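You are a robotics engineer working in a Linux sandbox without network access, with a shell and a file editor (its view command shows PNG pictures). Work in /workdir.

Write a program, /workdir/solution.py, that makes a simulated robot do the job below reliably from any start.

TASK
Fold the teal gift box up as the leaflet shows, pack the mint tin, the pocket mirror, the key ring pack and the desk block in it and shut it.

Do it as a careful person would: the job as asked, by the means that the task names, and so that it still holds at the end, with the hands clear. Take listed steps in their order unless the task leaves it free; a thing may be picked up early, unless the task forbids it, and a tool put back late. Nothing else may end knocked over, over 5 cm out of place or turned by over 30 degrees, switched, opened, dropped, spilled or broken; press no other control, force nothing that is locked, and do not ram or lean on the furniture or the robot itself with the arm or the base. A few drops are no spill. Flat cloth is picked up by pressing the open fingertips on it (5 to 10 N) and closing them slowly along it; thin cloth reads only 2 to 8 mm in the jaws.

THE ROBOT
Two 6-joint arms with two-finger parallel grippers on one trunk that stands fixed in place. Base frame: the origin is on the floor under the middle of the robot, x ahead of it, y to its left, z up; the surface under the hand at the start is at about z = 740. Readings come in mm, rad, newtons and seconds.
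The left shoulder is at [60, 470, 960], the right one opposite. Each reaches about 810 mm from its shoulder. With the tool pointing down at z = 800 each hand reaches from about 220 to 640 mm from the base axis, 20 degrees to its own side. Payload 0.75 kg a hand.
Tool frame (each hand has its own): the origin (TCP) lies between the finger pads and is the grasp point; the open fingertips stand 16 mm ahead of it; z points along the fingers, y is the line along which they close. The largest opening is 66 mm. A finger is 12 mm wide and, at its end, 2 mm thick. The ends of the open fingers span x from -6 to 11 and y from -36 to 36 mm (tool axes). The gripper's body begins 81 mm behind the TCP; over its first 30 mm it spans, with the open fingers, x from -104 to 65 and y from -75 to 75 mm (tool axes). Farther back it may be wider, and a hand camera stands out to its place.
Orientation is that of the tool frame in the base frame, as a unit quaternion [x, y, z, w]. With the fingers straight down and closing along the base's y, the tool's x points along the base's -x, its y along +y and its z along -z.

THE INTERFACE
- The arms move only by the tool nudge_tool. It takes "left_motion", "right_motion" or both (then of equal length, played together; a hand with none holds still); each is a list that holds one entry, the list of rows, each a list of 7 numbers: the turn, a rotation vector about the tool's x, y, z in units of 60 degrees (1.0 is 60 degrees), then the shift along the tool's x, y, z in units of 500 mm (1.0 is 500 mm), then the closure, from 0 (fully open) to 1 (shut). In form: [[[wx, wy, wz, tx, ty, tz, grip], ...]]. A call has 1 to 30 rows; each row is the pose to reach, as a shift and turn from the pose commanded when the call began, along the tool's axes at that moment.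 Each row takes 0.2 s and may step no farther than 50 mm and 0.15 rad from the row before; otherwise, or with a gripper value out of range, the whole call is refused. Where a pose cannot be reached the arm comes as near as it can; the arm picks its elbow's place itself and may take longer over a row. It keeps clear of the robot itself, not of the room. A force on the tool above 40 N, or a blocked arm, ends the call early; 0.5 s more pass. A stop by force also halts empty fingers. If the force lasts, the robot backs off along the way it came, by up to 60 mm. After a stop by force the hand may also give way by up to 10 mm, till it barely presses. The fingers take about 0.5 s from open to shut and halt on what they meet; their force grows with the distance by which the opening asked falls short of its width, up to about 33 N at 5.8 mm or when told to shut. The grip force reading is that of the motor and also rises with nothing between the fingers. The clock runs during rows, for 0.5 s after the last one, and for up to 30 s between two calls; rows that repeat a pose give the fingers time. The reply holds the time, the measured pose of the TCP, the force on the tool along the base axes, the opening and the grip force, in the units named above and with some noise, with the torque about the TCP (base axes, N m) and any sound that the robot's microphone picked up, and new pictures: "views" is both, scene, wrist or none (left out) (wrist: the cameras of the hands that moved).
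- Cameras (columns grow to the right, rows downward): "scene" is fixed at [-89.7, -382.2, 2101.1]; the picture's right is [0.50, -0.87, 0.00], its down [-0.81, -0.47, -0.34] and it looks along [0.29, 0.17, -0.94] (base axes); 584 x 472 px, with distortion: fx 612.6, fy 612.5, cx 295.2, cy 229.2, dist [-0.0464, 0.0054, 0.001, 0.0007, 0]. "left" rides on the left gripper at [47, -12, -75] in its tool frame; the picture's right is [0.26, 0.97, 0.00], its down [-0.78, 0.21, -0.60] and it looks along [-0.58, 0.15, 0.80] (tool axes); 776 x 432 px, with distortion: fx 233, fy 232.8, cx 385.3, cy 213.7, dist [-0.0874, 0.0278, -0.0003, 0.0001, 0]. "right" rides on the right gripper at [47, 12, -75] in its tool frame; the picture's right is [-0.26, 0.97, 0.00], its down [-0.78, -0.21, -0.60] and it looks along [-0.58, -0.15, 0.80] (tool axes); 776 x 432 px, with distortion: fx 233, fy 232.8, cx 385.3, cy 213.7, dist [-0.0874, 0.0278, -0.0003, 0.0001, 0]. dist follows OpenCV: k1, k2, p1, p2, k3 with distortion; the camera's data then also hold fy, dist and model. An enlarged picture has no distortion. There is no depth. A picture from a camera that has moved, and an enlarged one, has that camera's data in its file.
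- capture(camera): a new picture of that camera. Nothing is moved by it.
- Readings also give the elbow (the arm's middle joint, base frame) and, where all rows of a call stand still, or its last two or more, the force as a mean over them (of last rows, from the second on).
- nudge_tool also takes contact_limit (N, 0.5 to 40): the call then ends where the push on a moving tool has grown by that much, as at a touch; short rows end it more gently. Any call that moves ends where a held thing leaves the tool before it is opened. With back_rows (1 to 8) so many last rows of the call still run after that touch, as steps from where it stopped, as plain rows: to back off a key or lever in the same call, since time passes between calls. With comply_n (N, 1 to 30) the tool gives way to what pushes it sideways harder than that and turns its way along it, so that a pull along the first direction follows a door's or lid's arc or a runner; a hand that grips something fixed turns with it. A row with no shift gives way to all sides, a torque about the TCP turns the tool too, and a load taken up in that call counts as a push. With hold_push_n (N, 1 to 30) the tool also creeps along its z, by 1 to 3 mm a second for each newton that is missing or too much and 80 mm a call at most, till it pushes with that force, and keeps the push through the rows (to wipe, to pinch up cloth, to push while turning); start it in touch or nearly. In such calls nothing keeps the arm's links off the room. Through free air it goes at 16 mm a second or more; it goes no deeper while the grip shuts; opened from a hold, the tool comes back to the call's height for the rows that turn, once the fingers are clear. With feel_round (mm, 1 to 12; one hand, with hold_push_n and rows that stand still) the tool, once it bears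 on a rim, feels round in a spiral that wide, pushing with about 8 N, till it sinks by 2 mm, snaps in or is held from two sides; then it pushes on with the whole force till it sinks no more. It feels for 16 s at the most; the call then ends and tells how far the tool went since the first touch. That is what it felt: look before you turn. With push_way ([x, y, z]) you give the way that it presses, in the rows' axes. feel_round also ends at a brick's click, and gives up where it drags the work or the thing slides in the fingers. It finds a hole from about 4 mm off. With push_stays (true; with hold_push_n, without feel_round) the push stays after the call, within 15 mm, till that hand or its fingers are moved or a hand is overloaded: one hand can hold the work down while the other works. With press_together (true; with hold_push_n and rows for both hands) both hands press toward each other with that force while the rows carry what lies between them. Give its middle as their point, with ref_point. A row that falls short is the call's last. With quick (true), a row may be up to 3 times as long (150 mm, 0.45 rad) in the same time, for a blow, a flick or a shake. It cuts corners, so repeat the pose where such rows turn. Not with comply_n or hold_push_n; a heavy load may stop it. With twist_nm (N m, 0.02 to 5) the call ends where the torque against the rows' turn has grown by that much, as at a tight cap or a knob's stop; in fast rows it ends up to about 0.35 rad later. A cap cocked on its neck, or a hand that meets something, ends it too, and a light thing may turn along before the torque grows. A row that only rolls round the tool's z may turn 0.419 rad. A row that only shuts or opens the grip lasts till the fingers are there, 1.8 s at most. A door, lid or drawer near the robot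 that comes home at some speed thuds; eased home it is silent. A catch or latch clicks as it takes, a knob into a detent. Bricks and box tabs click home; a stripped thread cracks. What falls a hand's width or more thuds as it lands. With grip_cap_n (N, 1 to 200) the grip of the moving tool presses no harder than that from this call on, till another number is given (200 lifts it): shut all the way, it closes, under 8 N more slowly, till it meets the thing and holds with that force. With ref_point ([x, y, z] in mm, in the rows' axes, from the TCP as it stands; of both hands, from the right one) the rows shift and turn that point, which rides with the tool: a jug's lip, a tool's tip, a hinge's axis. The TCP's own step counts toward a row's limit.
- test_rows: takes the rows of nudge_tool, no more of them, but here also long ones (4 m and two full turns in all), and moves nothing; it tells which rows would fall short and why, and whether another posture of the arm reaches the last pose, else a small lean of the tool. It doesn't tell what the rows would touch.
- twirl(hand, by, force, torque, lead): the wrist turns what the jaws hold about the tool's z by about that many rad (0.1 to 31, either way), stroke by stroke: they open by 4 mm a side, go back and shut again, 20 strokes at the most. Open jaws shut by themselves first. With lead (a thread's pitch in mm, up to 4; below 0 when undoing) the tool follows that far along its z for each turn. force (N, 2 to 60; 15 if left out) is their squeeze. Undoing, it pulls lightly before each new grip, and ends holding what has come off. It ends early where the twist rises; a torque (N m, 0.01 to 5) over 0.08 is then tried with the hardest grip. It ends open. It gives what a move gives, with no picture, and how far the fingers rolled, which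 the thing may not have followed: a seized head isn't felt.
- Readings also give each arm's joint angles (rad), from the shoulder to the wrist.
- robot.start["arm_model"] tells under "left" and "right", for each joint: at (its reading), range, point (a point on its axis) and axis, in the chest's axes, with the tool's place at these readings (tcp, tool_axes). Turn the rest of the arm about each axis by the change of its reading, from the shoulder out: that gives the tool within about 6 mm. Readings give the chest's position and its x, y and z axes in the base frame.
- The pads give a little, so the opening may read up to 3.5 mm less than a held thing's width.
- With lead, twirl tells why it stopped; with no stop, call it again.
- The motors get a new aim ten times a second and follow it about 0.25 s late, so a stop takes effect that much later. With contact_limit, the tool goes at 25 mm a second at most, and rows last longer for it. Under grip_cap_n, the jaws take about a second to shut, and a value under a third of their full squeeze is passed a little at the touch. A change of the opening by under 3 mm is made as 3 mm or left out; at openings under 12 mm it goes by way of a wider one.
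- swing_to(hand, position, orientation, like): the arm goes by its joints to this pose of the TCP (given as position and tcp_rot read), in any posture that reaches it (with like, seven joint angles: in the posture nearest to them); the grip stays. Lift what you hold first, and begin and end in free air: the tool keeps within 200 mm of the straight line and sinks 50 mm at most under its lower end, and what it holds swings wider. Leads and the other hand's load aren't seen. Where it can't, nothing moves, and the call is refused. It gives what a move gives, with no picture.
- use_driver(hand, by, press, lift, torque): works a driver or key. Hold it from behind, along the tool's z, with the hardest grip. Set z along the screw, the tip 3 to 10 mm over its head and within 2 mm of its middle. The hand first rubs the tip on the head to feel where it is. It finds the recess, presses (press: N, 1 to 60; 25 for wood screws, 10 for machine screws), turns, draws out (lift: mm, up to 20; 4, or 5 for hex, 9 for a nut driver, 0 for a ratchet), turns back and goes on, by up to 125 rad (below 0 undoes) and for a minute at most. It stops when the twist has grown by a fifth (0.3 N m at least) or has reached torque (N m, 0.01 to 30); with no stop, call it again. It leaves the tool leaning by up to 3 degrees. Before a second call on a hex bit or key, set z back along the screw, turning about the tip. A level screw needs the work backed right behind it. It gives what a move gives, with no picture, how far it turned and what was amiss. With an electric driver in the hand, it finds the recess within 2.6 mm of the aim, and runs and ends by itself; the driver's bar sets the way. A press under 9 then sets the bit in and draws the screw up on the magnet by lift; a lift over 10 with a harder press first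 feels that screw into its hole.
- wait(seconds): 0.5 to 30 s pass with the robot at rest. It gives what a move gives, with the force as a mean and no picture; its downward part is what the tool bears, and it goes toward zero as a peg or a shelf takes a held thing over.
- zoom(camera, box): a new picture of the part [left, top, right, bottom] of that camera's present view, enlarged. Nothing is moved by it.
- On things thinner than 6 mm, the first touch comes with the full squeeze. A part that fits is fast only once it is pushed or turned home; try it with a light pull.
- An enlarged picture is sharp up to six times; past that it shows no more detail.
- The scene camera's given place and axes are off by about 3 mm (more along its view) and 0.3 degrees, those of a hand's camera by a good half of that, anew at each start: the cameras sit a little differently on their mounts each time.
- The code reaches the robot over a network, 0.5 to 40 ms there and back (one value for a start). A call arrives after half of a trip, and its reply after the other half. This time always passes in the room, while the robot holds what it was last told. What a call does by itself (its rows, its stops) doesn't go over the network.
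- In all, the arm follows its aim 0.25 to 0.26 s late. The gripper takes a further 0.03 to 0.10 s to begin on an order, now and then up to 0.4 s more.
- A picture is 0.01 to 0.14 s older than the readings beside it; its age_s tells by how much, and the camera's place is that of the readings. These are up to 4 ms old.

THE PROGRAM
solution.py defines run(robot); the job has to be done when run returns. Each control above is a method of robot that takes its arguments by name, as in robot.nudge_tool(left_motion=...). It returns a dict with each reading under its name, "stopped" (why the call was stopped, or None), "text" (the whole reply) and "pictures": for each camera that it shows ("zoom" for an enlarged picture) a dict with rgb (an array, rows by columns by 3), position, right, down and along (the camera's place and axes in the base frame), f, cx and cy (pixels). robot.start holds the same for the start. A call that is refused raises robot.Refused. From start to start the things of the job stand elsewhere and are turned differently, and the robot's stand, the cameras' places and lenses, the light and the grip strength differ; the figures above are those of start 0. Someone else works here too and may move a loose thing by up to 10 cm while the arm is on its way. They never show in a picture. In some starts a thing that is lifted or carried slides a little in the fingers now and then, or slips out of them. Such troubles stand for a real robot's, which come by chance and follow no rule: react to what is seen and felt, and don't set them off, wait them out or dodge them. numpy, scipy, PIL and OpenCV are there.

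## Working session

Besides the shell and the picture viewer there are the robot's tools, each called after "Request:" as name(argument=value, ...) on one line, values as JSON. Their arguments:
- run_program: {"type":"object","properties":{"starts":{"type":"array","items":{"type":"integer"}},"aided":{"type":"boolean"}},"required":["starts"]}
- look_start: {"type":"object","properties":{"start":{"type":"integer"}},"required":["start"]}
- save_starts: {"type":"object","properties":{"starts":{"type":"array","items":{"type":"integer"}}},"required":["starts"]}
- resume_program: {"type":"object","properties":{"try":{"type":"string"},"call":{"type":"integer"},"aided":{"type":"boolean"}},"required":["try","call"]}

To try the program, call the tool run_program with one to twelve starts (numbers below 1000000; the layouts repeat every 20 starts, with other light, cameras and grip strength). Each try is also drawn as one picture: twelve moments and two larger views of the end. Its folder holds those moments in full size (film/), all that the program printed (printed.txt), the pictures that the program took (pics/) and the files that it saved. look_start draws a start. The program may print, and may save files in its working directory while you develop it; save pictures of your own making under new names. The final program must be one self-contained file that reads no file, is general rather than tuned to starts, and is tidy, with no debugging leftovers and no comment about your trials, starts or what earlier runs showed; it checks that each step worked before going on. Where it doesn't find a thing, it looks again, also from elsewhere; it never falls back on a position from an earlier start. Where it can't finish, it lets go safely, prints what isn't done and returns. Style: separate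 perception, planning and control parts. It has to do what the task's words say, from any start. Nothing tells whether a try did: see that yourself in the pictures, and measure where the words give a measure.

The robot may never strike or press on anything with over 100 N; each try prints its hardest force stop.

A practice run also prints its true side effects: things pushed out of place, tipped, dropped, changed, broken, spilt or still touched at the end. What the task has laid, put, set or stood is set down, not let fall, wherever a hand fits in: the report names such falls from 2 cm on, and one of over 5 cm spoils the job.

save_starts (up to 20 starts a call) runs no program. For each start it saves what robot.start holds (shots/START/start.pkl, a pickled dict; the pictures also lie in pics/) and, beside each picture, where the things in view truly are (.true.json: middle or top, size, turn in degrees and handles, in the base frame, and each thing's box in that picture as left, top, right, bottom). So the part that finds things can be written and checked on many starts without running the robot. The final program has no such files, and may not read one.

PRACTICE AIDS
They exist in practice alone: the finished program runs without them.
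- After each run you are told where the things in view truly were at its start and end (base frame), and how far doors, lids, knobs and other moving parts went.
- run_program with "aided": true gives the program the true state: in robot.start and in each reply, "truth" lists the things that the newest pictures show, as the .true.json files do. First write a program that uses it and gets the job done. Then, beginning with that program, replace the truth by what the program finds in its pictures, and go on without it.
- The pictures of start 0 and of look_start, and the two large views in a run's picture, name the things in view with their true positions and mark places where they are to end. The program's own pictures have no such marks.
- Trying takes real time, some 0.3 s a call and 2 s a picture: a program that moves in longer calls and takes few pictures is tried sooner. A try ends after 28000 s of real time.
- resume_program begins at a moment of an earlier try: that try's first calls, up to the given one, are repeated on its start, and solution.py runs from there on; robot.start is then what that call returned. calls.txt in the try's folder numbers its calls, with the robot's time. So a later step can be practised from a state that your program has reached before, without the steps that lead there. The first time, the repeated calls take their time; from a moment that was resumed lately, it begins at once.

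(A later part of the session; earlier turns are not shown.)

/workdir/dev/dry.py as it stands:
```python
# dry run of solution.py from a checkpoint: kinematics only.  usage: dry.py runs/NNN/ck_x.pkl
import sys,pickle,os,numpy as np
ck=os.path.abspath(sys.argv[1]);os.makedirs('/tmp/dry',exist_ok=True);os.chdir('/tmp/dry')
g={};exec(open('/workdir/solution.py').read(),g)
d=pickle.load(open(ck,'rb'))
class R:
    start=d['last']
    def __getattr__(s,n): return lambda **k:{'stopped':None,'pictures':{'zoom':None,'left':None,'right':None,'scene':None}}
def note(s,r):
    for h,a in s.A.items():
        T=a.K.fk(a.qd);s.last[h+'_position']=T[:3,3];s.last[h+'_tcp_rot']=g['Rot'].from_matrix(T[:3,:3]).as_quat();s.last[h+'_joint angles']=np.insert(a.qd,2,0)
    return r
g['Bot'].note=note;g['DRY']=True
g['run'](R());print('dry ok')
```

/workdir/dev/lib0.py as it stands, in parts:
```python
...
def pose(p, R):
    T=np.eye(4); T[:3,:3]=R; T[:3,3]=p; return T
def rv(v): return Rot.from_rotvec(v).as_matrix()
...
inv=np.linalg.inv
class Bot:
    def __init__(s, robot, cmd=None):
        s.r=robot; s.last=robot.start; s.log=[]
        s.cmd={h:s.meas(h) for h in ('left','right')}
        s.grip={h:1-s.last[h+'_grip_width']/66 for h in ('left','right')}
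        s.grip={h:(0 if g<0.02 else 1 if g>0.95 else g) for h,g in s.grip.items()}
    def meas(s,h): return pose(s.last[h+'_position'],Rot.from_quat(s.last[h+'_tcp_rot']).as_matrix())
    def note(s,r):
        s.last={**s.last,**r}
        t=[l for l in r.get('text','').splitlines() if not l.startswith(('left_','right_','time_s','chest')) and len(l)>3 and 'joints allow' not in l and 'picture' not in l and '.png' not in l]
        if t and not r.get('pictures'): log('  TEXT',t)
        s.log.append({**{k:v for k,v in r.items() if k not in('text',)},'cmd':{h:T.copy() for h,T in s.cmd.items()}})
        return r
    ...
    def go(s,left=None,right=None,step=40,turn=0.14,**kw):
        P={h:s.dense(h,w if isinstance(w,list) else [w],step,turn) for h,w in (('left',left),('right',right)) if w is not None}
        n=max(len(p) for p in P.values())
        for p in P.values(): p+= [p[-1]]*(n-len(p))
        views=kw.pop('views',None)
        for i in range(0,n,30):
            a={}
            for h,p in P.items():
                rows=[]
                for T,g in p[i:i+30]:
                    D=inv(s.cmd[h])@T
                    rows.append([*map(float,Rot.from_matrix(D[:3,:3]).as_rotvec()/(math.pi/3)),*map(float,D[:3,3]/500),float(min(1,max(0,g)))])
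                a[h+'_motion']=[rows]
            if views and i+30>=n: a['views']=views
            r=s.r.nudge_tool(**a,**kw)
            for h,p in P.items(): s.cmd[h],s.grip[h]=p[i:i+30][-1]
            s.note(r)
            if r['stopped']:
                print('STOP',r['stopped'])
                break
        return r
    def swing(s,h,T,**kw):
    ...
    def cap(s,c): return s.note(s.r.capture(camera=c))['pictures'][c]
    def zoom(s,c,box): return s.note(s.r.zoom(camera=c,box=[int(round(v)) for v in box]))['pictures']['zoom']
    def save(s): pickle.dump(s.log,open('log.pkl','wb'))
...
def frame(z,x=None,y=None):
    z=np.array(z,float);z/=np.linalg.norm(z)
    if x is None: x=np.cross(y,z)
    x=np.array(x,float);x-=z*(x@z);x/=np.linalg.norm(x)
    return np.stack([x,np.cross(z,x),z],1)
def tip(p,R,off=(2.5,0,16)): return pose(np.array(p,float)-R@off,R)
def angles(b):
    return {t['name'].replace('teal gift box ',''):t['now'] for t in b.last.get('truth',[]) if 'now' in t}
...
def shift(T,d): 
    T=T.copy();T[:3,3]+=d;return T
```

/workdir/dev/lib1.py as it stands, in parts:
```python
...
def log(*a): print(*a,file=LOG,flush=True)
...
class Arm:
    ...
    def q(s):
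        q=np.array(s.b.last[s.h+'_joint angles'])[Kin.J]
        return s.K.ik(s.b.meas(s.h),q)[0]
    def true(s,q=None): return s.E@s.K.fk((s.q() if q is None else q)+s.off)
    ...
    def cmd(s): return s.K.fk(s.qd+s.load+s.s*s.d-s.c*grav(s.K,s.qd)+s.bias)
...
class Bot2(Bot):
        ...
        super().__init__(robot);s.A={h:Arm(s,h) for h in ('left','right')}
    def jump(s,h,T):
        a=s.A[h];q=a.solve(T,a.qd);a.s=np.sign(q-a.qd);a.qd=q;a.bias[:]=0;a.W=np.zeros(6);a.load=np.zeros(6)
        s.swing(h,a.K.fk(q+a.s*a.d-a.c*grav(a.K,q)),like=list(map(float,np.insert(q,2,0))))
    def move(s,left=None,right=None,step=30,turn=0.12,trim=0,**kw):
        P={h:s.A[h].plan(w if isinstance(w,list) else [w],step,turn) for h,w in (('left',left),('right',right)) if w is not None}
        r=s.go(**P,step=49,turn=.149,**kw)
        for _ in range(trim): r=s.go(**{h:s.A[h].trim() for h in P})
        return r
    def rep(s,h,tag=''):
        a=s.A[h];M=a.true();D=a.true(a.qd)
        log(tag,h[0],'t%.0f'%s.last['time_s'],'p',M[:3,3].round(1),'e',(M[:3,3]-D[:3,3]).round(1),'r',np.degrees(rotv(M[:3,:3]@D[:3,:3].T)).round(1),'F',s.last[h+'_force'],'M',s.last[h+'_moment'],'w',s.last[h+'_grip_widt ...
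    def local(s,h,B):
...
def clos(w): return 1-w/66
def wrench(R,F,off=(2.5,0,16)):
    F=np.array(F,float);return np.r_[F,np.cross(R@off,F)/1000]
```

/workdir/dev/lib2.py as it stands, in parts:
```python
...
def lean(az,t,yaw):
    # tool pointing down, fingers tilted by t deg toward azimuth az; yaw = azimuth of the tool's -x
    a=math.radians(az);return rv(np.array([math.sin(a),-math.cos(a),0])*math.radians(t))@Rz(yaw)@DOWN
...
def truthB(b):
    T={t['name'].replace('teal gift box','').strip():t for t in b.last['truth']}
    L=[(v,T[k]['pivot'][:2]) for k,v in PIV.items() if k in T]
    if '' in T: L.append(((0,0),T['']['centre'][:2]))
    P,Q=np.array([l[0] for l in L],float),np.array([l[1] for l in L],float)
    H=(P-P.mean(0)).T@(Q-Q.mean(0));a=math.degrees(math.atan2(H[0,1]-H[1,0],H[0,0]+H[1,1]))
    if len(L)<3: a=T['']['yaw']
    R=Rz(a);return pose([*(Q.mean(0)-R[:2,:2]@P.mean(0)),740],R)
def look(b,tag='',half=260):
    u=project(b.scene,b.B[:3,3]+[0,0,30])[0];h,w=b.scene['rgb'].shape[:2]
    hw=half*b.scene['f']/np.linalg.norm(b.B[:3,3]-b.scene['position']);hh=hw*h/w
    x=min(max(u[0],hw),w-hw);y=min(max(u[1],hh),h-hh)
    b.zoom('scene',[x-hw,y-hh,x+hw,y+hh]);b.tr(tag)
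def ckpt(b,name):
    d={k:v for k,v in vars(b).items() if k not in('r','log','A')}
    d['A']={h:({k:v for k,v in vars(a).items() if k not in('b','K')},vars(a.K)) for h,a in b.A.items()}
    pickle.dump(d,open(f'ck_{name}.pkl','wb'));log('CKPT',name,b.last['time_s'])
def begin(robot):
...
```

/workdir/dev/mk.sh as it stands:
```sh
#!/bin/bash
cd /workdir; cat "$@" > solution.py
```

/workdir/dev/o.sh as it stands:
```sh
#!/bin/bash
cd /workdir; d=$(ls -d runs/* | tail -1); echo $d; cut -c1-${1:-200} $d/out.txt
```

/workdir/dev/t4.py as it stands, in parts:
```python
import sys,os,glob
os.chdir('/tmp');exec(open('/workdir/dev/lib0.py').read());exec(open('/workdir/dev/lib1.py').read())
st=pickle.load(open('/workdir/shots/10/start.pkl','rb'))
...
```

```bash
cd /workdir
python3 - <<'E'
s=open('dev/lib0.py').read()
s=s.replace("and 'joints allow' not in l and","and 'joints allow' not in l and 'stops so far' not in l and")
s=s.replace("""            if r['stopped']:
                print('STOP',r['stopped'])
                break
""","""            if r['stopped'] or 'out of reach' in r.get('text',''):
                for h in P: s.resync(h)
                if not kw.get('contact_limit'): raise Stop(r['stopped'] or 'reach')
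                break
""")
s=s.replace("class Bot:","class Stop(Exception): pass\nclass Bot:")
open('dev/lib0.py','w').write(s)
s=open('dev/lib1.py').read()
s=s.replace("    def jump(","""    def resync(s,h):
        a=s.A[h];s.cmd[h]=s.meas(h);a.qd=a.q();a.s=np.zeros(6);a.bias=np.zeros(6);a.W=np.zeros(6);a.load=np.zeros(6);a.g=s.grip[h]
    def jump(""")
s=s.replace("r=s.go(**P,step=49,turn=.149,**kw)","k=3 if kw.get('quick') else 1;r=s.go(**P,step=49*k,turn=.149*k,**kw)")
s=s.replace("'M',s.last[h+'_moment'],","")
open('dev/lib1.py','w').write(s)
E
cat > dev/e12.py <<'E'
FL={'right side':((96.5,-20),(1,0),49.7),'left side':((-96.5,20),(-1,0),49.7),'right lid wing':((91.6,250),(1,0),42.4),'left lid wing':((-91.6,260),(-1,0),42.4),'lid flap':((0,346),(0,1),42),'inner wall':((0,-158),(0,-1),47.6)}
def pry(b,h,name,th0,roll,S=15,N=20,N1=14,d=5,turn=.13,sg=1,pinch=False,r0=-3,**kw):
    c,u,L=FL[name];B=b.B;RB=B[:3,:3];u=RB@[*u,0];c=(B@[*c,0,1])[:3];up=np.array([0,0,1.]);v=np.cross(u,up)
    R0=frame(-up,y=sg*u)
    def P(z,roll,w,g=None,N=0):
        R=rv(v*math.radians(roll))@R0;off=(2.5,-sg*(w/2+1),16)
        return (tip(c-(d+1)*u+z*up,R,off),clos(w) if g is None else g,wrench(R,[0,0,-N],off))
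    mv=lambda way,**k:b.move(**{h:way},**k)
    w=d+L*math.cos(math.radians(th0));w0=min(66,w+8)
    mv([P(70,r0,w0),P(8,r0,w0),P(8,r0,w0)],trim=1,grip_cap_n=S)
    mv([P(2,r0,w0),P(2,r0,w0,N=N)],step=8)
    w=3 if pinch else w-2
    g=clos(max(0,w-12))
    mv([P(2,r0,w,g,N)]*5);w1=b.last[h+'_grip_width'];f1=b.last[h+'_force'][2]
    if pinch: look(b,'pinched')
    try: mv([P(2,r,w,g,np.interp(r,[r0,15],[N,N1])) for r in np.linspace(r0,roll,math.ceil((roll-r0)/math.degrees(turn))+1)[1:]],turn=.4,**kw)
    except Stop:
        mv([(shift(b.A[h].true(),[0,0,20]),0)]);b.jump(h,P(70,0,66)[0]);look(b)
    else:
        look(b,(name,th0,roll,'S',S,'N',N,N1,'d',d,turn,r0,'w',round(w,1),w1,b.last[h+'_grip_width'],'F',f1,b.last[h+'_force'][2]))
        mv([P(2,roll,w,g),P(5,roll,w,g)]);mv([P(5,roll,w,0),P(15,roll,w,0),P(25,r0,w,0),P(70,r0,w,0)]);look(b)
    if 'DRY' in globals(): return th0+20
    b.B=truthB(b);return angles(b).get(name,th0)
def run(robot):
    b=begin(robot)
    th=0
    for i in range(6):
        p=th>40
        th=pry(b,'right','right side',th,30 if p else 45,S=25 if p else 11 if th<10 else 16,pinch=p,d=2 if p else 5)
        if p: break
    ckpt(b,'side');b.save()
E
dev/mk.sh dev/lib0.py dev/vis0.py dev/lib1.py dev/lib2.py dev/e12.py; python3 dev/dry.py runs/016_start10/ck_cal.pkl 2>&1 | tail -3
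```

```text
dry ok
```

Request:
resume_program(try="016_start10", call=27, aided=true)

```text
start 10: the program crashed; ended at 98 s after 52 calls; force stops 0; side effects: gift box right side is still touched; picture: runs/022_start10/film.png
truly, at the start (base frame, mm): teal gift box middle [406.0, -191.0, 741.0], turned 162.0 degrees; mint tin middle [429.0, 176.0, 752.0], turned -10.0 degrees; teal gift box inside top [405.0, -192.0, 743.0], turned 162.0 degrees; pocket mirror middle [531.0, 258.0, 752.0], turned 7.0 degrees; key ring pack middle [451.0, 276.0, 752.0], turned -16.0 degrees; desk block middle [507.0, 157.0, 752.0], turned -17.0 degrees; teal gift box right side middle [290.0, -153.0, 741.0], turned to 0.0 degrees (shut 90.0, open 0.0); teal gift box right front ear middle [329.0, -32.0, 741.0], turned to -0.0 degrees (shut 90.0, open 0.0); teal gift box front wall middle [445.0, -70.0, 741.0], turned to -0.0 degrees (shut 90.0, open 0.0); teal gift box wall top middle [454.0, -43.0, 741.0], turned to -0.0 degrees (shut 90.0, open 0.0); order tray middle [480.0, 217.0, 744.0], turned -13.0 degrees; teal gift box inner wall middle [462.0, -17.0, 741.0], turned to 0.0 degrees (shut 90.0, open 0.0); teal gift box right back ear middle [251.0, -273.0, 741.0], turned to 0.0 degrees (shut 90.0, open 0.0); teal gift box back wall middle [366.0, -311.0, 741.0], turned to -0.0 degrees (shut 90.0, open 0.0); white printed t-shirt middle [536.0, 465.0, 764.0], its own corners (two of the hem, then the upper outer ends) [[529.0, 495.0, 741.0], [517.0, 473.0, 741.0], [560.0, 416.0, 741.0], [456.0, 481.0, 747.0]], the middle of its top edge [597.0, 466.0, 750.0], 23% lying open; teal gift box left side middle [521.0, -228.0, 741.0], turned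 to 0.0 degrees (shut 90.0, open 0.0)
truly, at the end (base frame, mm): teal gift box middle [409.0, -189.0, 743.0], turned 162.0 degrees; mint tin middle [429.0, 176.0, 752.0], turned -10.0 degrees; teal gift box inside top [409.0, -191.0, 744.0], turned 162.0 degrees; pocket mirror middle [531.0, 258.0, 752.0], turned 7.0 degrees; key ring pack middle [451.0, 276.0, 752.0], turned -16.0 degrees; desk block middle [507.0, 157.0, 752.0], turned -17.0 degrees; teal gift box right side middle [306.0, -156.0, 766.0], turned to 61.6 degrees (shut 90.0, open 0.0); teal gift box right front ear middle [345.0, -35.0, 766.0], turned to 0.0 degrees (shut 90.0, open 0.0); teal gift box right back ear middle [268.0, -276.0, 766.0], turned to 0.0 degrees (shut 90.0, open 0.0); teal gift box front wall middle [448.0, -69.0, 743.0], turned to 0.1 degrees (shut 90.0, open 0.0); teal gift box wall top middle [457.0, -42.0, 743.0], turned to 0.0 degrees (shut 90.0, open 0.0); teal gift box back wall middle [370.0, -310.0, 743.0], turned to 0.0 degrees (shut 90.0, open 0.0); teal gift box inner wall middle [465.0, -15.0, 743.0], turned to 0.0 degrees (shut 90.0, open 0.0); teal gift box left side middle [525.0, -227.0, 742.0], turned to 0.5 degrees (shut 90.0, open 0.0); teal gift box left front ear middle [564.0, -105.0, 742.0], turned to 0.0 degrees (shut 90.0, open 0.0); teal gift box left back ear middle [486.0, -347.0, 742.0], turned to 0.0 degrees (shut 90.0, open 0.0)
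truly, parts that move: teal gift box right side turns from 90 (shut) to 0 (open) degrees: 0 at the start, 0 to 61.9 on the way, 61.6 at the end; teal gift box right front ear turns from 90 (shut) to 0 (open) degrees: -0 at the start, -0 to -0 on the way, 0 at the end; teal gift box front wall turns from 90 (shut) to 0 (open) degrees: -0 at the start, -0 to 0.1 on the way, 0.1 at the end; teal gift box wall top turns from 90 (shut) to 0 (open) degrees: -0 at the start, -0 to -0 on the way, 0 at the end; teal gift box inner wall turns from 90 (shut) to 0 (open) degrees: 0 at the start, 0 to 0 on the way, 0 at the end; teal gift box right back ear turns from 90 (shut) to 0 (open) degrees: 0 at the start, 0 to 0 on the way, 0 at the end; teal gift box back wall turns from 90 (shut) to 0 (open) degrees: -0 at the start, -0 to -0 on the way, 0 at the end; teal gift box left side turns from 90 (shut) to 0 (open) degrees: 0 at the start, 0 to 0.5 on the way, 0.5 at the end
Traceback (most recent call last):
  File "solution.py", line 358, in run
    th=pry(b,'right','right side',th,30 if p else 45,S=25 if p else 11 if th<10 else 16,pinch=p,d=2 if p else 5)
  File "solution.py", line 350, in pry
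    mv([P(2,roll,w,g),P(5,roll,w,g)]);mv([P(5,roll,w,0),P(15,roll,w,0),P(25,r0,w,0),P(70,r0,w,0)]);look(b)
    ~~^^^^^^^^^^^^^^^^^^^^^^^^^^^^^^^
  File "solution.py", line 337, in <lambda>
    mv=lambda way,**k:b.move(**{h:way},**k)
                      ~~~~~~^^^^^^^^^^^^^^^
  File "solution.py", line 245, in move
    k=3 if kw.get('quick') else 1;r=s.go(**P,step=49*k,turn=.149*k,**kw)
                                    ~~~~^^^^^^^^^^^^^^^^^^^^^^^^^^^^^^^^
  File "solution.py", line 56, in go
    if not kw.get('contact_limit'): raise Stop(r['stopped'] or 'reach')
                                    ^^^^^^^^^^^^^^^^^^^^^^^^^^^^^^^^^^^
<run_path>.Stop: stopped in row 3 (right hand): the held thing left the tool; the commanded pose is now the measured one
```

```bash
cd /workdir; dev/o.sh
```

```text
runs/022_start10
resumed /workdir/runs/016_start10/ck_cal.pkl
    ('right side', 0, 45, 'S', 11, 'N', 20, 14, 'd', 5, 0.13, -3, 'w', 52.7, 50.4, 42.3, 'F', 24.0, 10.4) {} [([404.0, -190.0, 741.0], 162.0, 0)]
     {} [([404.0, -190.0, 742.0], 162.0, 0)]
    ('right side', 0.1, 45, 'S', 11, 'N', 20, 14, 'd', 5, 0.13, -3, 'w', 52.7, 50.1, 42.0, 'F', 23.9, 11.0) {} [([403.0, -189.0, 741.0], 162.0, 0)]
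     {} [([403.0, -189.0, 741.0], 162.0, 0)]
    ('right side', 0.1, 45, 'S', 11, 'N', 20, 14, 'd', 5, 0.13, -3, 'w', 52.7, 51.3, 39.9, 'F', 22.4, 9.5) {} [([402.0, -189.0, 741.0], 163.0, 0)]
     {} [([403.0, -189.0, 742.0], 163.0, 0)]
    ('right side', 0.1, 45, 'S', 11, 'N', 20, 14, 'd', 5, 0.13, -3, 'w', 52.7, 53.4, 40.8, 'F', 28.0, 11.6) {'right side': 0.9} [([402.0, -188.0, 741.0], 163.0, 0)]
     {'right side': 0.9} [([403.0, -188.0, 742.0], 163.0, 0)]
    ('right side', 0.9, 45, 'S', 11, 'N', 20, 14, 'd', 5, 0.13, -3, 'w', 52.7, 53.1, 41.1, 'F', 22.6, 12.1) {'right side': 13.6} [([403.0, -188.0, 741.0], 163.0, 0)]
     {'right side': 13.6} [([405.0, -188.0, 741.0], 163.0, 0)]
    ('right side', 13.6, 45, 'S', 16, 'N', 20, 14, 'd', 5, 0.13, -3, 'w', 51.3, 49.5, 45.0, 'F', 21.5, 14.1) {'right side': 61.9} [([404.0, -187.0, 741.0], 163.0, 0)]
  TEXT ['stopped in row 3 (right hand): the held thing left the tool; the commanded pose is now the measured one']
```

```bash
cd /workdir
python3 - <<'E'
s=open('dev/e12.py').read()
i=s.index('def pry')
s=s[:i]+'''def creep(b,h,name,S,r0,roll,N=22,d=5,sg=1):
    c,u,L=FL[name];B=b.B;RB=B[:3,:3];u=RB@[*u,0];c=(B@[*c,0,1])[:3];up=np.array([0,0,1.]);v=np.cross(u,up)
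    R0=frame(-up,y=sg*u)
    def P(z,roll,w,g=None,N=0):
        R=rv(v*math.radians(roll))@R0;off=(2.5,-sg*(w/2+1),16)
        return (tip(c-(d+1)*u+z*up,R,off),clos(w) if g is None else g,wrench(R,[0,0,-N],off))
    mv=lambda way,**k:b.move(**{h:way},**k)
    def tips():
        T=b.A[h].true();w=b.last[h+'_grip_width']
        return [(inv(B)@T@[2.5,s*sg*w/2,16,1])[[0,2]].round(1).tolist() for s in (-1,1)]
    w=d+L;w0=min(66,w+6)
    mv([P(40,r0,w0),P(8,r0,w0),P(8,r0,w0)],trim=1,grip_cap_n=S)
    mv([P(2,r0,w0),P(2,r0,w0,N=N)],step=8);log('S',S,'r0',r0,'N',N,'d',d,'pressed',tips(),b.last[h+'_force'][2])
    w-=2;g=clos(w-12)
    mv([P(2,r0,w,g,N)]*5);log('  closed',tips(),b.last[h+'_gripper_force'],b.last[h+'_force'][2])
    b.zoom(h,[388,108,518,180])
    try:
        mv([P(2,roll,w,g,N)]);t0=b.last['time_s'];o=[];log('  rolled',tips(),b.last[h+'_force'][2])
        for i in range(7):
            b.zoom(h,[388,108,518,180]);o.append((round(b.last['time_s']-t0,1),angles(b).get(name),b.last[h+'_grip_width']))
            if b.last[h+'_gripper_force']<2: break
            b.note(b.r.wait(seconds=1))
        log('  ',o)
        mv([P(2,r0,w,g,N),P(2,r0,w,g),P(2,r0,w,0),P(40,r0,w,0)])
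    except Stop:
        mv([(shift(b.A[h].true(),[0,0,20]),0)]);b.jump(h,P(40,0,66)[0])
    look(b)
    if 'DRY' not in globals(): b.B=truthB(b)
def run(robot):
    b=begin(robot)
    for S,r0,roll in ((10,-2.5,5),(15,-2.5,5),(20,-2.5,5),(15,-1.5,5),(15,-3.5,5),(15,-2.5,12)):
        creep(b,'right','right side',S,r0,roll)
    b.save()
'''
open('dev/e13.py','w').write(s)
E
dev/mk.sh dev/lib0.py dev/vis0.py dev/lib1.py dev/lib2.py dev/e13.py; python3 dev/dry.py runs/016_start10/ck_cal.pkl 2>&1 | tail -3
```

```text
dry ok
```

Request:
resume_program(try="016_start10", call=27, aided=true)

```text
start 10: the program ran to its end; ended at 149 s after 134 calls; force stops 0; side effects: none; picture: runs/023_start10/film.png
truly, at the start (base frame, mm): teal gift box middle [406.0, -191.0, 741.0], turned 162.0 degrees; mint tin middle [429.0, 176.0, 752.0], turned -10.0 degrees; teal gift box inside top [405.0, -192.0, 743.0], turned 162.0 degrees; pocket mirror middle [531.0, 258.0, 752.0], turned 7.0 degrees; key ring pack middle [451.0, 276.0, 752.0], turned -16.0 degrees; desk block middle [507.0, 157.0, 752.0], turned -17.0 degrees; teal gift box right side middle [290.0, -153.0, 741.0], turned to 0.0 degrees (shut 90.0, open 0.0); teal gift box right front ear middle [329.0, -32.0, 741.0], turned to -0.0 degrees (shut 90.0, open 0.0); teal gift box front wall middle [445.0, -70.0, 741.0], turned to -0.0 degrees (shut 90.0, open 0.0); teal gift box wall top middle [454.0, -43.0, 741.0], turned to -0.0 degrees (shut 90.0, open 0.0); order tray middle [480.0, 217.0, 744.0], turned -13.0 degrees; teal gift box inner wall middle [462.0, -17.0, 741.0], turned to 0.0 degrees (shut 90.0, open 0.0); teal gift box right back ear middle [251.0, -273.0, 741.0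], turned to 0.0 degrees (shut 90.0, open 0.0); teal gift box back wall middle [366.0, -311.0, 741.0], turned to -0.0 degrees (shut 90.0, open 0.0); white printed t-shirt middle [536.0, 465.0, 764.0], its own corners (two of the hem, then the upper outer ends) [[529.0, 495.0, 741.0], [517.0, 473.0, 741.0], [560.0, 416.0, 741.0], [456.0, 481.0, 747.0]], the middle of its top edge [597.0, 466.0, 750.0], 23% lying open; teal gift box left side middle [521.0, -228.0, 741.0], turned to 0.0 degrees (shut 90.0, open 0.0)
truly, at the end (base frame, mm): teal gift box middle [428.0, -198.0, 742.0], turned 160.0 degrees; mint tin middle [429.0, 176.0, 752.0], turned -10.0 degrees; teal gift box inside top [427.0, -200.0, 743.0], turned 160.0 degrees; pocket mirror middle [531.0, 258.0, 752.0], turned 7.0 degrees; key ring pack middle [451.0, 276.0, 752.0], turned -16.0 degrees; desk block middle [507.0, 157.0, 752.0], turned -17.0 degrees; teal gift box right side middle [313.0, -157.0, 743.0], turned to 3.3 degrees (shut 90.0, open 0.0); teal gift box right front ear middle [357.0, -37.0, 743.0], turned to 0.2 degrees (shut 90.0, open 0.0); teal gift box right back ear middle [271.0, -276.0, 743.0], turned to 0.2 degrees (shut 90.0, open 0.0); teal gift box front wall middle [471.0, -79.0, 742.0], turned to 0.0 degrees (shut 90.0, open 0.0); teal gift box wall top middle [480.0, -52.0, 742.0], turned to -0.0 degrees (shut 90.0, open 0.0); teal gift box back wall middle [385.0, -317.0, 742.0], turned to -0.0 degrees (shut 90.0, open 0.0); teal gift box inner wall middle [490.0, -26.0, 742.0], turned to -0.0 degrees (shut 90.0, open 0.0); teal gift box left side middle [542.0, -239.0, 741.0], turned to -0.0 degrees (shut 90.0, open 0.0); teal gift box left front ear middle [585.0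, -119.0, 742.0], turned to 0.1 degrees (shut 90.0, open 0.0); teal gift box right lid wing middle [237.0, -397.0, 742.0], turned to 0.0 degrees (shut 90.0, open 0.0)
truly, parts that move: teal gift box right side turns from 90 (shut) to 0 (open) degrees: 0 at the start, 0 to 16.7 on the way, 3.3 at the end; teal gift box right front ear turns from 90 (shut) to 0 (open) degrees: -0 at the start, -0 to 0.2 on the way, 0.2 at the end; teal gift box front wall turns from 90 (shut) to 0 (open) degrees: -0 at the start, -0 to -0 on the way, 0 at the end; teal gift box wall top turns from 90 (shut) to 0 (open) degrees: -0 at the start, -0 to -0 on the way, -0 at the end; teal gift box inner wall turns from 90 (shut) to 0 (open) degrees: 0 at the start, 0 to 0 on the way, -0 at the end; teal gift box right back ear turns from 90 (shut) to 0 (open) degrees: 0 at the start, 0 to 0.2 on the way, 0.2 at the end; teal gift box back wall turns from 90 (shut) to 0 (open) degrees: -0 at the start, -0 to -0 on the way, -0 at the end; teal gift box left side turns from 90 (shut) to 0 (open) degrees: 0 at the start, 0 to 0 on the way, -0 at the end
```

```bash
cd /workdir; dev/o.sh
```

```text
runs/023_start10
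resumed /workdir/runs/016_start10/ck_cal.pkl
S 10 r0 -2.5 N 22 d 5 pressed [[91.6, 3.2], [151.9, 0.4]] 23.8
  closed [[92.0, 3.2], [146.3, 0.8]] 9.2 23.3
  rolled [[92.1, 3.3], [145.9, 7.9]] 20.7
   [(0.0, 8.3, 54.0), (1.6, 8.4, 54.0), (3.1, 8.5, 54.0), (4.6, 8.5, 54.0), (6.1, 8.5, 54.0), (7.7, 8.5, 54.0), (9.2, 8.5, 54.0)]
     {} [([406.0, -191.0, 742.0], 162.0, 0)]
S 15 r0 -2.5 N 22 d 5 pressed [[91.3, 3.0], [151.2, 0.2]] 23.9
  closed [[91.7, 3.2], [145.1, 0.9]] 11.9 25.7
  rolled [[91.8, 3.4], [144.7, 7.9]] 21.8
   [(0.0, 8.5, 53.1), (1.6, 8.6, 53.1), (3.1, 8.6, 53.1), (4.6, 8.6, 52.8), (6.2, 8.6, 52.8), (7.7, 8.6, 52.8), (9.2, 8.6, 52.8)]
     {'right side': 0.8} [([411.0, -192.0, 742.0], 161.0, 0)]
S 20 r0 -2.5 N 22 d 5 pressed [[91.3, 3.3], [152.5, 0.4]] 25.9
  closed [[92.8, 3.2], [145.8, 0.8]] 19.6 21.1
  rolled [[92.9, 3.6], [145.5, 7.9]] 24.5
   [(0.0, 9.1, 52.8), (1.6, 9.3, 52.8), (3.1, 9.3, 52.8), (4.6, 9.3, 52.8), (6.2, 9.3, 52.8), (7.7, 9.3, 52.8), (9.2, 9.3, 52.5)]
     {'right side': 0.6} [([415.0, -195.0, 742.0], 161.0, 0)]
S 15 r0 -1.5 N 22 d 5 pressed [[90.9, 3.4], [151.8, 1.3]] 24.7
  closed [[91.7, 3.3], [145.1, 1.8]] 13.5 21.7
  rolled [[91.7, 3.3], [145.0, 7.4]] 21.2
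   [(0.0, 7.3, 53.4), (1.5, 7.5, 53.1), (3.1, 7.6, 53.1), (4.6, 7.6, 53.1), (6.1, 7.6, 53.1), (7.6, 7.6, 53.1), (9.2, 7.6, 53.1)]
     {'right side': 0.9} [([418.0, -196.0, 742.0], 161.0, 0)]
S 15 r0 -3.5 N 22 d 5 pressed [[89.1, 4.1], [150.5, 0.4]] 24.1
  closed [[97.3, 3.1], [146.4, 0.4]] 12.7 23.0
  rolled [[97.4, 3.5], [146.0, 8.0]] 22.1
   [(0.0, 9.2, 48.9), (1.5, 9.2, 48.9), (3.0, 9.2, 48.9), (4.6, 9.2, 48.9), (6.1, 9.3, 48.9), (7.6, 9.0, 48.3), (9.2, 8.8, 48.3)]
  TEXT ['stopped in row 5 (right hand): the held thing left the tool; the commanded pose is now the measured one']
     {'right side': 0.9} [([423.0, -197.0, 742.0], 161.0, 0)]
S 15 r0 -2.5 N 22 d 5 pressed [[91.1, 3.3], [151.9, 0.6]] 26.7
  closed [[91.9, 3.3], [144.9, 1.0]] 12.7 21.0
  rolled [[92.0, 3.6], [143.4, 14.5]] 23.0
   [(0.0, 16.6, 52.5), (1.5, 16.7, 52.5), (3.0, 16.7, 52.5), (4.6, 16.7, 52.5), (6.1, 16.7, 52.5), (7.6, 16.7, 52.5), (9.1, 16.7, 52.5)]
     {'right side': 3.3} [([428.0, -198.0, 742.0], 160.0, 0)]
```

```bash
cd /workdir
python3 - <<'E'
s=open('dev/lib0.py').read()
s=s.replace("if not kw.get('contact_limit'): raise","if not kw.get('contact_limit') and 'held thing' not in (r['stopped'] or ''): raise")
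open('dev/lib0.py','w').write(s)
s=open('dev/e12.py').read()
i=s.index('def pry')
s=s[:i]+'''def pry(b,h,name,th0,roll,hold,S=15,N=22,d=5,turn=.07,sg=1,pinch=False,r0=-2.5,**kw):
    c,u,L=FL[name];B=b.B;RB=B[:3,:3];u=RB@[*u,0];c=(B@[*c,0,1])[:3];up=np.array([0,0,1.]);v=np.cross(u,up)
    R0=frame(-up,y=sg*u)
    def P(z,roll,w,g=None,N=0):
        R=rv(v*math.radians(roll))@R0;off=(2.5,-sg*(w/2+1),16)
        return (tip(c-(d+1)*u+z*up,R,off),clos(w) if g is None else g,wrench(R,[0,0,-N],off))
    mv=lambda way,**k:b.move(**{h:way},**k)
    def ang(): b.zoom(h,[288,58,588,225]);return angles(b).get(name)
    w=d+L*math.cos(math.radians(th0));w0=min(66,w+8)
    mv([P(70,r0,w0),P(8,r0,w0),P(8,r0,w0)],trim=1,grip_cap_n=S)
    mv([P(2,r0,w0),P(2,r0,w0,N=N)],step=8)
    w=3 if pinch else w-1
    g=clos(max(0,w-12))
    if pinch: mv([P(2,r0,w,g,N)]*3,step=5)
    mv([P(2,r0,w,g,N)]*5);w1=b.last[h+'_grip_width'];a1=ang()
    mv([P(2,r,w,g,np.interp(r,[r0,15],[N,16])) for r in np.linspace(r0,roll,math.ceil((roll-r0)/math.degrees(turn))+1)[1:]],turn=.14,**kw)
    a2=ang()
    if hold: b.note(b.r.wait(seconds=hold))
    a3=ang();w2=b.last[h+'_grip_width']
    mv([P(2,roll,w,g)]);mv([P(2,roll,w,0)]*3);a4=ang();mv([P(10,roll,w,0),P(25,r0,w,0),P(70,r0,w,0)])
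    log(name,'from',th0,'roll',roll,'hold',hold,'S',S,'w',round(w,1),w1,w2,'ang',a1,a2,a3,a4);look(b)
    if 'DRY' in globals(): return th0+10
    b.B=truthB(b);return angles(b).get(name,th0)
def run(robot):
    b=begin(robot)
    th=0
    for roll,hold in ((12,30),(25,0),(25,0),(25,10),(45,0),(45,10)):
        if th>45: break
        th=pry(b,'right','right side',th,roll,hold)
    ckpt(b,'half')
    for roll,hold in ((0,0),(0,10),(20,0),(20,30),(35,0),(35,10)):
        th=pry(b,'right','right side',th,roll,hold,S=25,d=2,pinch=True,N=10)
    ckpt(b,'side');b.save()
'''
open('dev/e14.py','w').write(s)
E
dev/mk.sh dev/lib0.py dev/vis0.py dev/lib1.py dev/lib2.py dev/e14.py; python3 dev/dry.py runs/016_start10/ck_cal.pkl 2>&1 | tail -3
```

```text
dry ok
```

Request:
resume_program(try="016_start10", call=27, aided=true)

```text
start 10: the program ran to its end; ended at 284 s after 168 calls; force stops 0; side effects: none; picture: runs/024_start10/film.png
truly, at the start (base frame, mm): teal gift box middle [406.0, -191.0, 741.0], turned 162.0 degrees; mint tin middle [429.0, 176.0, 752.0], turned -10.0 degrees; teal gift box inside top [405.0, -192.0, 743.0], turned 162.0 degrees; pocket mirror middle [531.0, 258.0, 752.0], turned 7.0 degrees; key ring pack middle [451.0, 276.0, 752.0], turned -16.0 degrees; desk block middle [507.0, 157.0, 752.0], turned -17.0 degrees; teal gift box right side middle [290.0, -153.0, 741.0], turned to 0.0 degrees (shut 90.0, open 0.0); teal gift box right front ear middle [329.0, -32.0, 741.0], turned to -0.0 degrees (shut 90.0, open 0.0); teal gift box front wall middle [445.0, -70.0, 741.0], turned to -0.0 degrees (shut 90.0, open 0.0); teal gift box wall top middle [454.0, -43.0, 741.0], turned to -0.0 degrees (shut 90.0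, open 0.0); order tray middle [480.0, 217.0, 744.0], turned -13.0 degrees; teal gift box inner wall middle [462.0, -17.0, 741.0], turned to 0.0 degrees (shut 90.0, open 0.0); teal gift box right back ear middle [251.0, -273.0, 741.0], turned to 0.0 degrees (shut 90.0, open 0.0); teal gift box back wall middle [366.0, -311.0, 741.0], turned to -0.0 degrees (shut 90.0, open 0.0); white printed t-shirt middle [536.0, 465.0, 764.0], its own corners (two of the hem, then the upper outer ends) [[529.0, 495.0, 741.0], [517.0, 473.0, 741.0], [560.0, 416.0, 741.0], [456.0, 481.0, 747.0]], the middle of its top edge [597.0, 466.0, 750.0], 23% lying open; teal gift box left side middle [521.0, -228.0, 741.0], turned to 0.0 degrees (shut 90.0, open 0.0)
truly, at the end (base frame, mm): teal gift box middle [514.0, -215.0, 742.0], turned 153.0 degrees; mint tin middle [429.0, 176.0, 752.0], turned -10.0 degrees; teal gift box inside top [513.0, -216.0, 743.0], turned 153.0 degrees; pocket mirror middle [531.0, 258.0, 752.0], turned 7.0 degrees; key ring pack middle [451.0, 276.0, 752.0], turned -16.0 degrees; desk block middle [507.0, 157.0, 752.0], turned -17.0 degrees; teal gift box right side middle [420.0, -167.0, 765.0], turned to 70.0 degrees (shut 90.0, open 0.0); teal gift box right front ear middle [477.0, -54.0, 765.0], turned to 0.0 degrees (shut 90.0, open 0.0); teal gift box right back ear middle [363.0, -280.0, 765.0], turned to 0.0 degrees (shut 90.0, open 0.0); teal gift box front wall middle [571.0, -102.0, 742.0], turned to 0.3 degrees (shut 90.0, open 0.0); teal gift box wall top middle [584.0, -76.0, 742.0], turned to -0.1 degrees (shut 90.0, open 0.0); teal gift box back wall middle [456.0, -328.0, 742.0], turned to -0.0 degrees (shut 90.0, open 0.0); teal gift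 box inner wall middle [596.0, -51.0, 742.0], turned to -0.0 degrees (shut 90.0, open 0.0); teal gift box left side middle [622.0, -270.0, 742.0], turned to 0.8 degrees (shut 90.0, open 0.0); teal gift box left front ear middle [679.0, -156.0, 742.0], turned to 0.1 degrees (shut 90.0, open 0.0); teal gift box right lid wing middle [300.0, -389.0, 742.0], turned to 0.0 degrees (shut 90.0, open 0.0)
truly, parts that move: teal gift box right side turns from 90 (shut) to 0 (open) degrees: 0 at the start, 0 to 119.1 on the way, 70 at the end; teal gift box right front ear turns from 90 (shut) to 0 (open) degrees: -0 at the start, -0 to -0 on the way, 0 at the end; teal gift box front wall turns from 90 (shut) to 0 (open) degrees: -0 at the start, -0 to 0.3 on the way, 0.3 at the end; teal gift box wall top turns from 90 (shut) to 0 (open) degrees: -0 at the start, -0.1 to -0 on the way, -0.1 at the end; teal gift box inner wall turns from 90 (shut) to 0 (open) degrees: 0 at the start, 0 to 0 on the way, -0 at the end; teal gift box right back ear turns from 90 (shut) to 0 (open) degrees: 0 at the start, 0 to 0 on the way, 0 at the end; teal gift box back wall turns from 90 (shut) to 0 (open) degrees: -0 at the start, -0 to 0.4 on the way, -0 at the end; teal gift box left side turns from 90 (shut) to 0 (open) degrees: 0 at the start, 0 to 1.2 on the way, 0.8 at the end
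```

```bash
cd /workdir; dev/o.sh
```

```text
runs/024_start10
resumed /workdir/runs/016_start10/ck_cal.pkl
right side from 0 roll 12 hold 30 S 15 w 53.7 53.1 43.2 ang 0.2 0.0 0.0 0.0
     {} [([406.0, -191.0, 741.0], 162.0, 0)]
right side from 0.0 roll 25 hold 0 S 15 w 53.7 51.6 42.3 ang 0.2 -0.0 -0.0 0.0
     {} [([408.0, -191.0, 741.0], 162.0, 0)]
right side from 0.0 roll 25 hold 0 S 15 w 53.7 52.5 40.8 ang 0.2 3.0 3.0 3.0
     {'right side': 3.0} [([410.0, -191.0, 742.0], 162.0, 0)]
right side from 3.0 roll 25 hold 10 S 15 w 53.6 52.5 46.2 ang 3.3 29.1 29.6 12.7
     {'right side': 12.7} [([416.0, -193.0, 742.0], 161.0, 0)]
right side from 12.7 roll 45 hold 0 S 15 w 52.5 52.2 45.0 ang 12.8 60.8 60.9 29.3
     {'right side': 29.3} [([423.0, -192.0, 742.0], 160.0, 0)]
right side from 29.3 roll 45 hold 10 S 15 w 47.3 37.2 35.1 ang 40.6 87.3 87.5 50.3
     {'right side': 50.3} [([429.0, -193.0, 741.0], 160.0, 0)]
CKPT half 155.6
right side from 50.3 roll 0 hold 0 S 25 w 3 1.8 1.8 ang 86.3 88.8 88.8 50.8
     {'right side': 50.8} [([434.0, -194.0, 742.0], 159.0, 0)]
right side from 50.8 roll 0 hold 10 S 25 w 3 1.8 1.8 ang 86.1 88.4 88.7 51.3
     {'right side': 51.3} [([440.0, -196.0, 742.0], 159.0, 0)]
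right side from 51.3 roll 20 hold 0 S 25 w 3 1.8 2.4 ang 86.7 103.2 103.3 55.9
     {'right side': 55.9, 'left side': 0.6} [([461.0, -201.0, 742.0], 156.0, 0)]
right side from 55.9 roll 20 hold 30 S 25 w 3 1.8 1.8 ang 86.7 103.2 108.7 63.8
     {'right side': 63.7, 'left side': 0.6} [([478.0, -207.0, 742.0], 154.0, 0)]
right side from 63.7 roll 35 hold 0 S 25 w 3 2.1 6.6 ang 86.6 112.0 112.1 65.2
     {'right side': 65.1, 'left side': 1.2} [([498.0, -213.0, 742.0], 152.0, 0)]
right side from 65.1 roll 35 hold 10 S 25 w 3 1.8 2.4 ang 87.4 112.6 119.1 70.1
     {'right side': 70.0, 'left side': 0.8} [([514.0, -215.0, 742.0], 153.0, 0)]
CKPT side 284.5
```

```bash
cd /workdir
cat > dev/e15.py <<'E'
def test(b,h,T):
    D=inv(b.cmd[h])@T
    row=[*map(float,Rot.from_matrix(D[:3,:3]).as_rotvec()/(math.pi/3)),*map(float,D[:3,3]/500),0.]
    r=b.r.test_rows(**{h+'_motion':[[row]]});return r
def run(robot):
    b=begin(robot)
    for T in (pose([330,-300,830],lean(180,30,180-1)),pose([300,-330,800],lean(0,0,-130))):
        b.move(right=[shift(T,[0,0,60]),T,T]);b.cap('right')
    b.move(right=[pose([330,-250,900],lean(0,0,90))]*2)
    r=test(b,'right',pose([200,-250,760],lean(0,0,90)));log({k:v for k,v in r.items() if k!='pictures'})
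    b.save()
E
dev/mk.sh dev/lib0.py dev/vis0.py dev/lib1.py dev/lib2.py dev/e15.py; python3 dev/dry.py runs/016_start10/ck_cal.pkl 2>&1 | tail -3
```

```text
  File "<string>", line 220, in plan
  File "<string>", line 208, in solve
RuntimeError: unreachable right [ 316.66 -313.33  843.33] 6.78381614425227 [ 0.49  0.26  2.05  0.09  1.12 -3.05]
```

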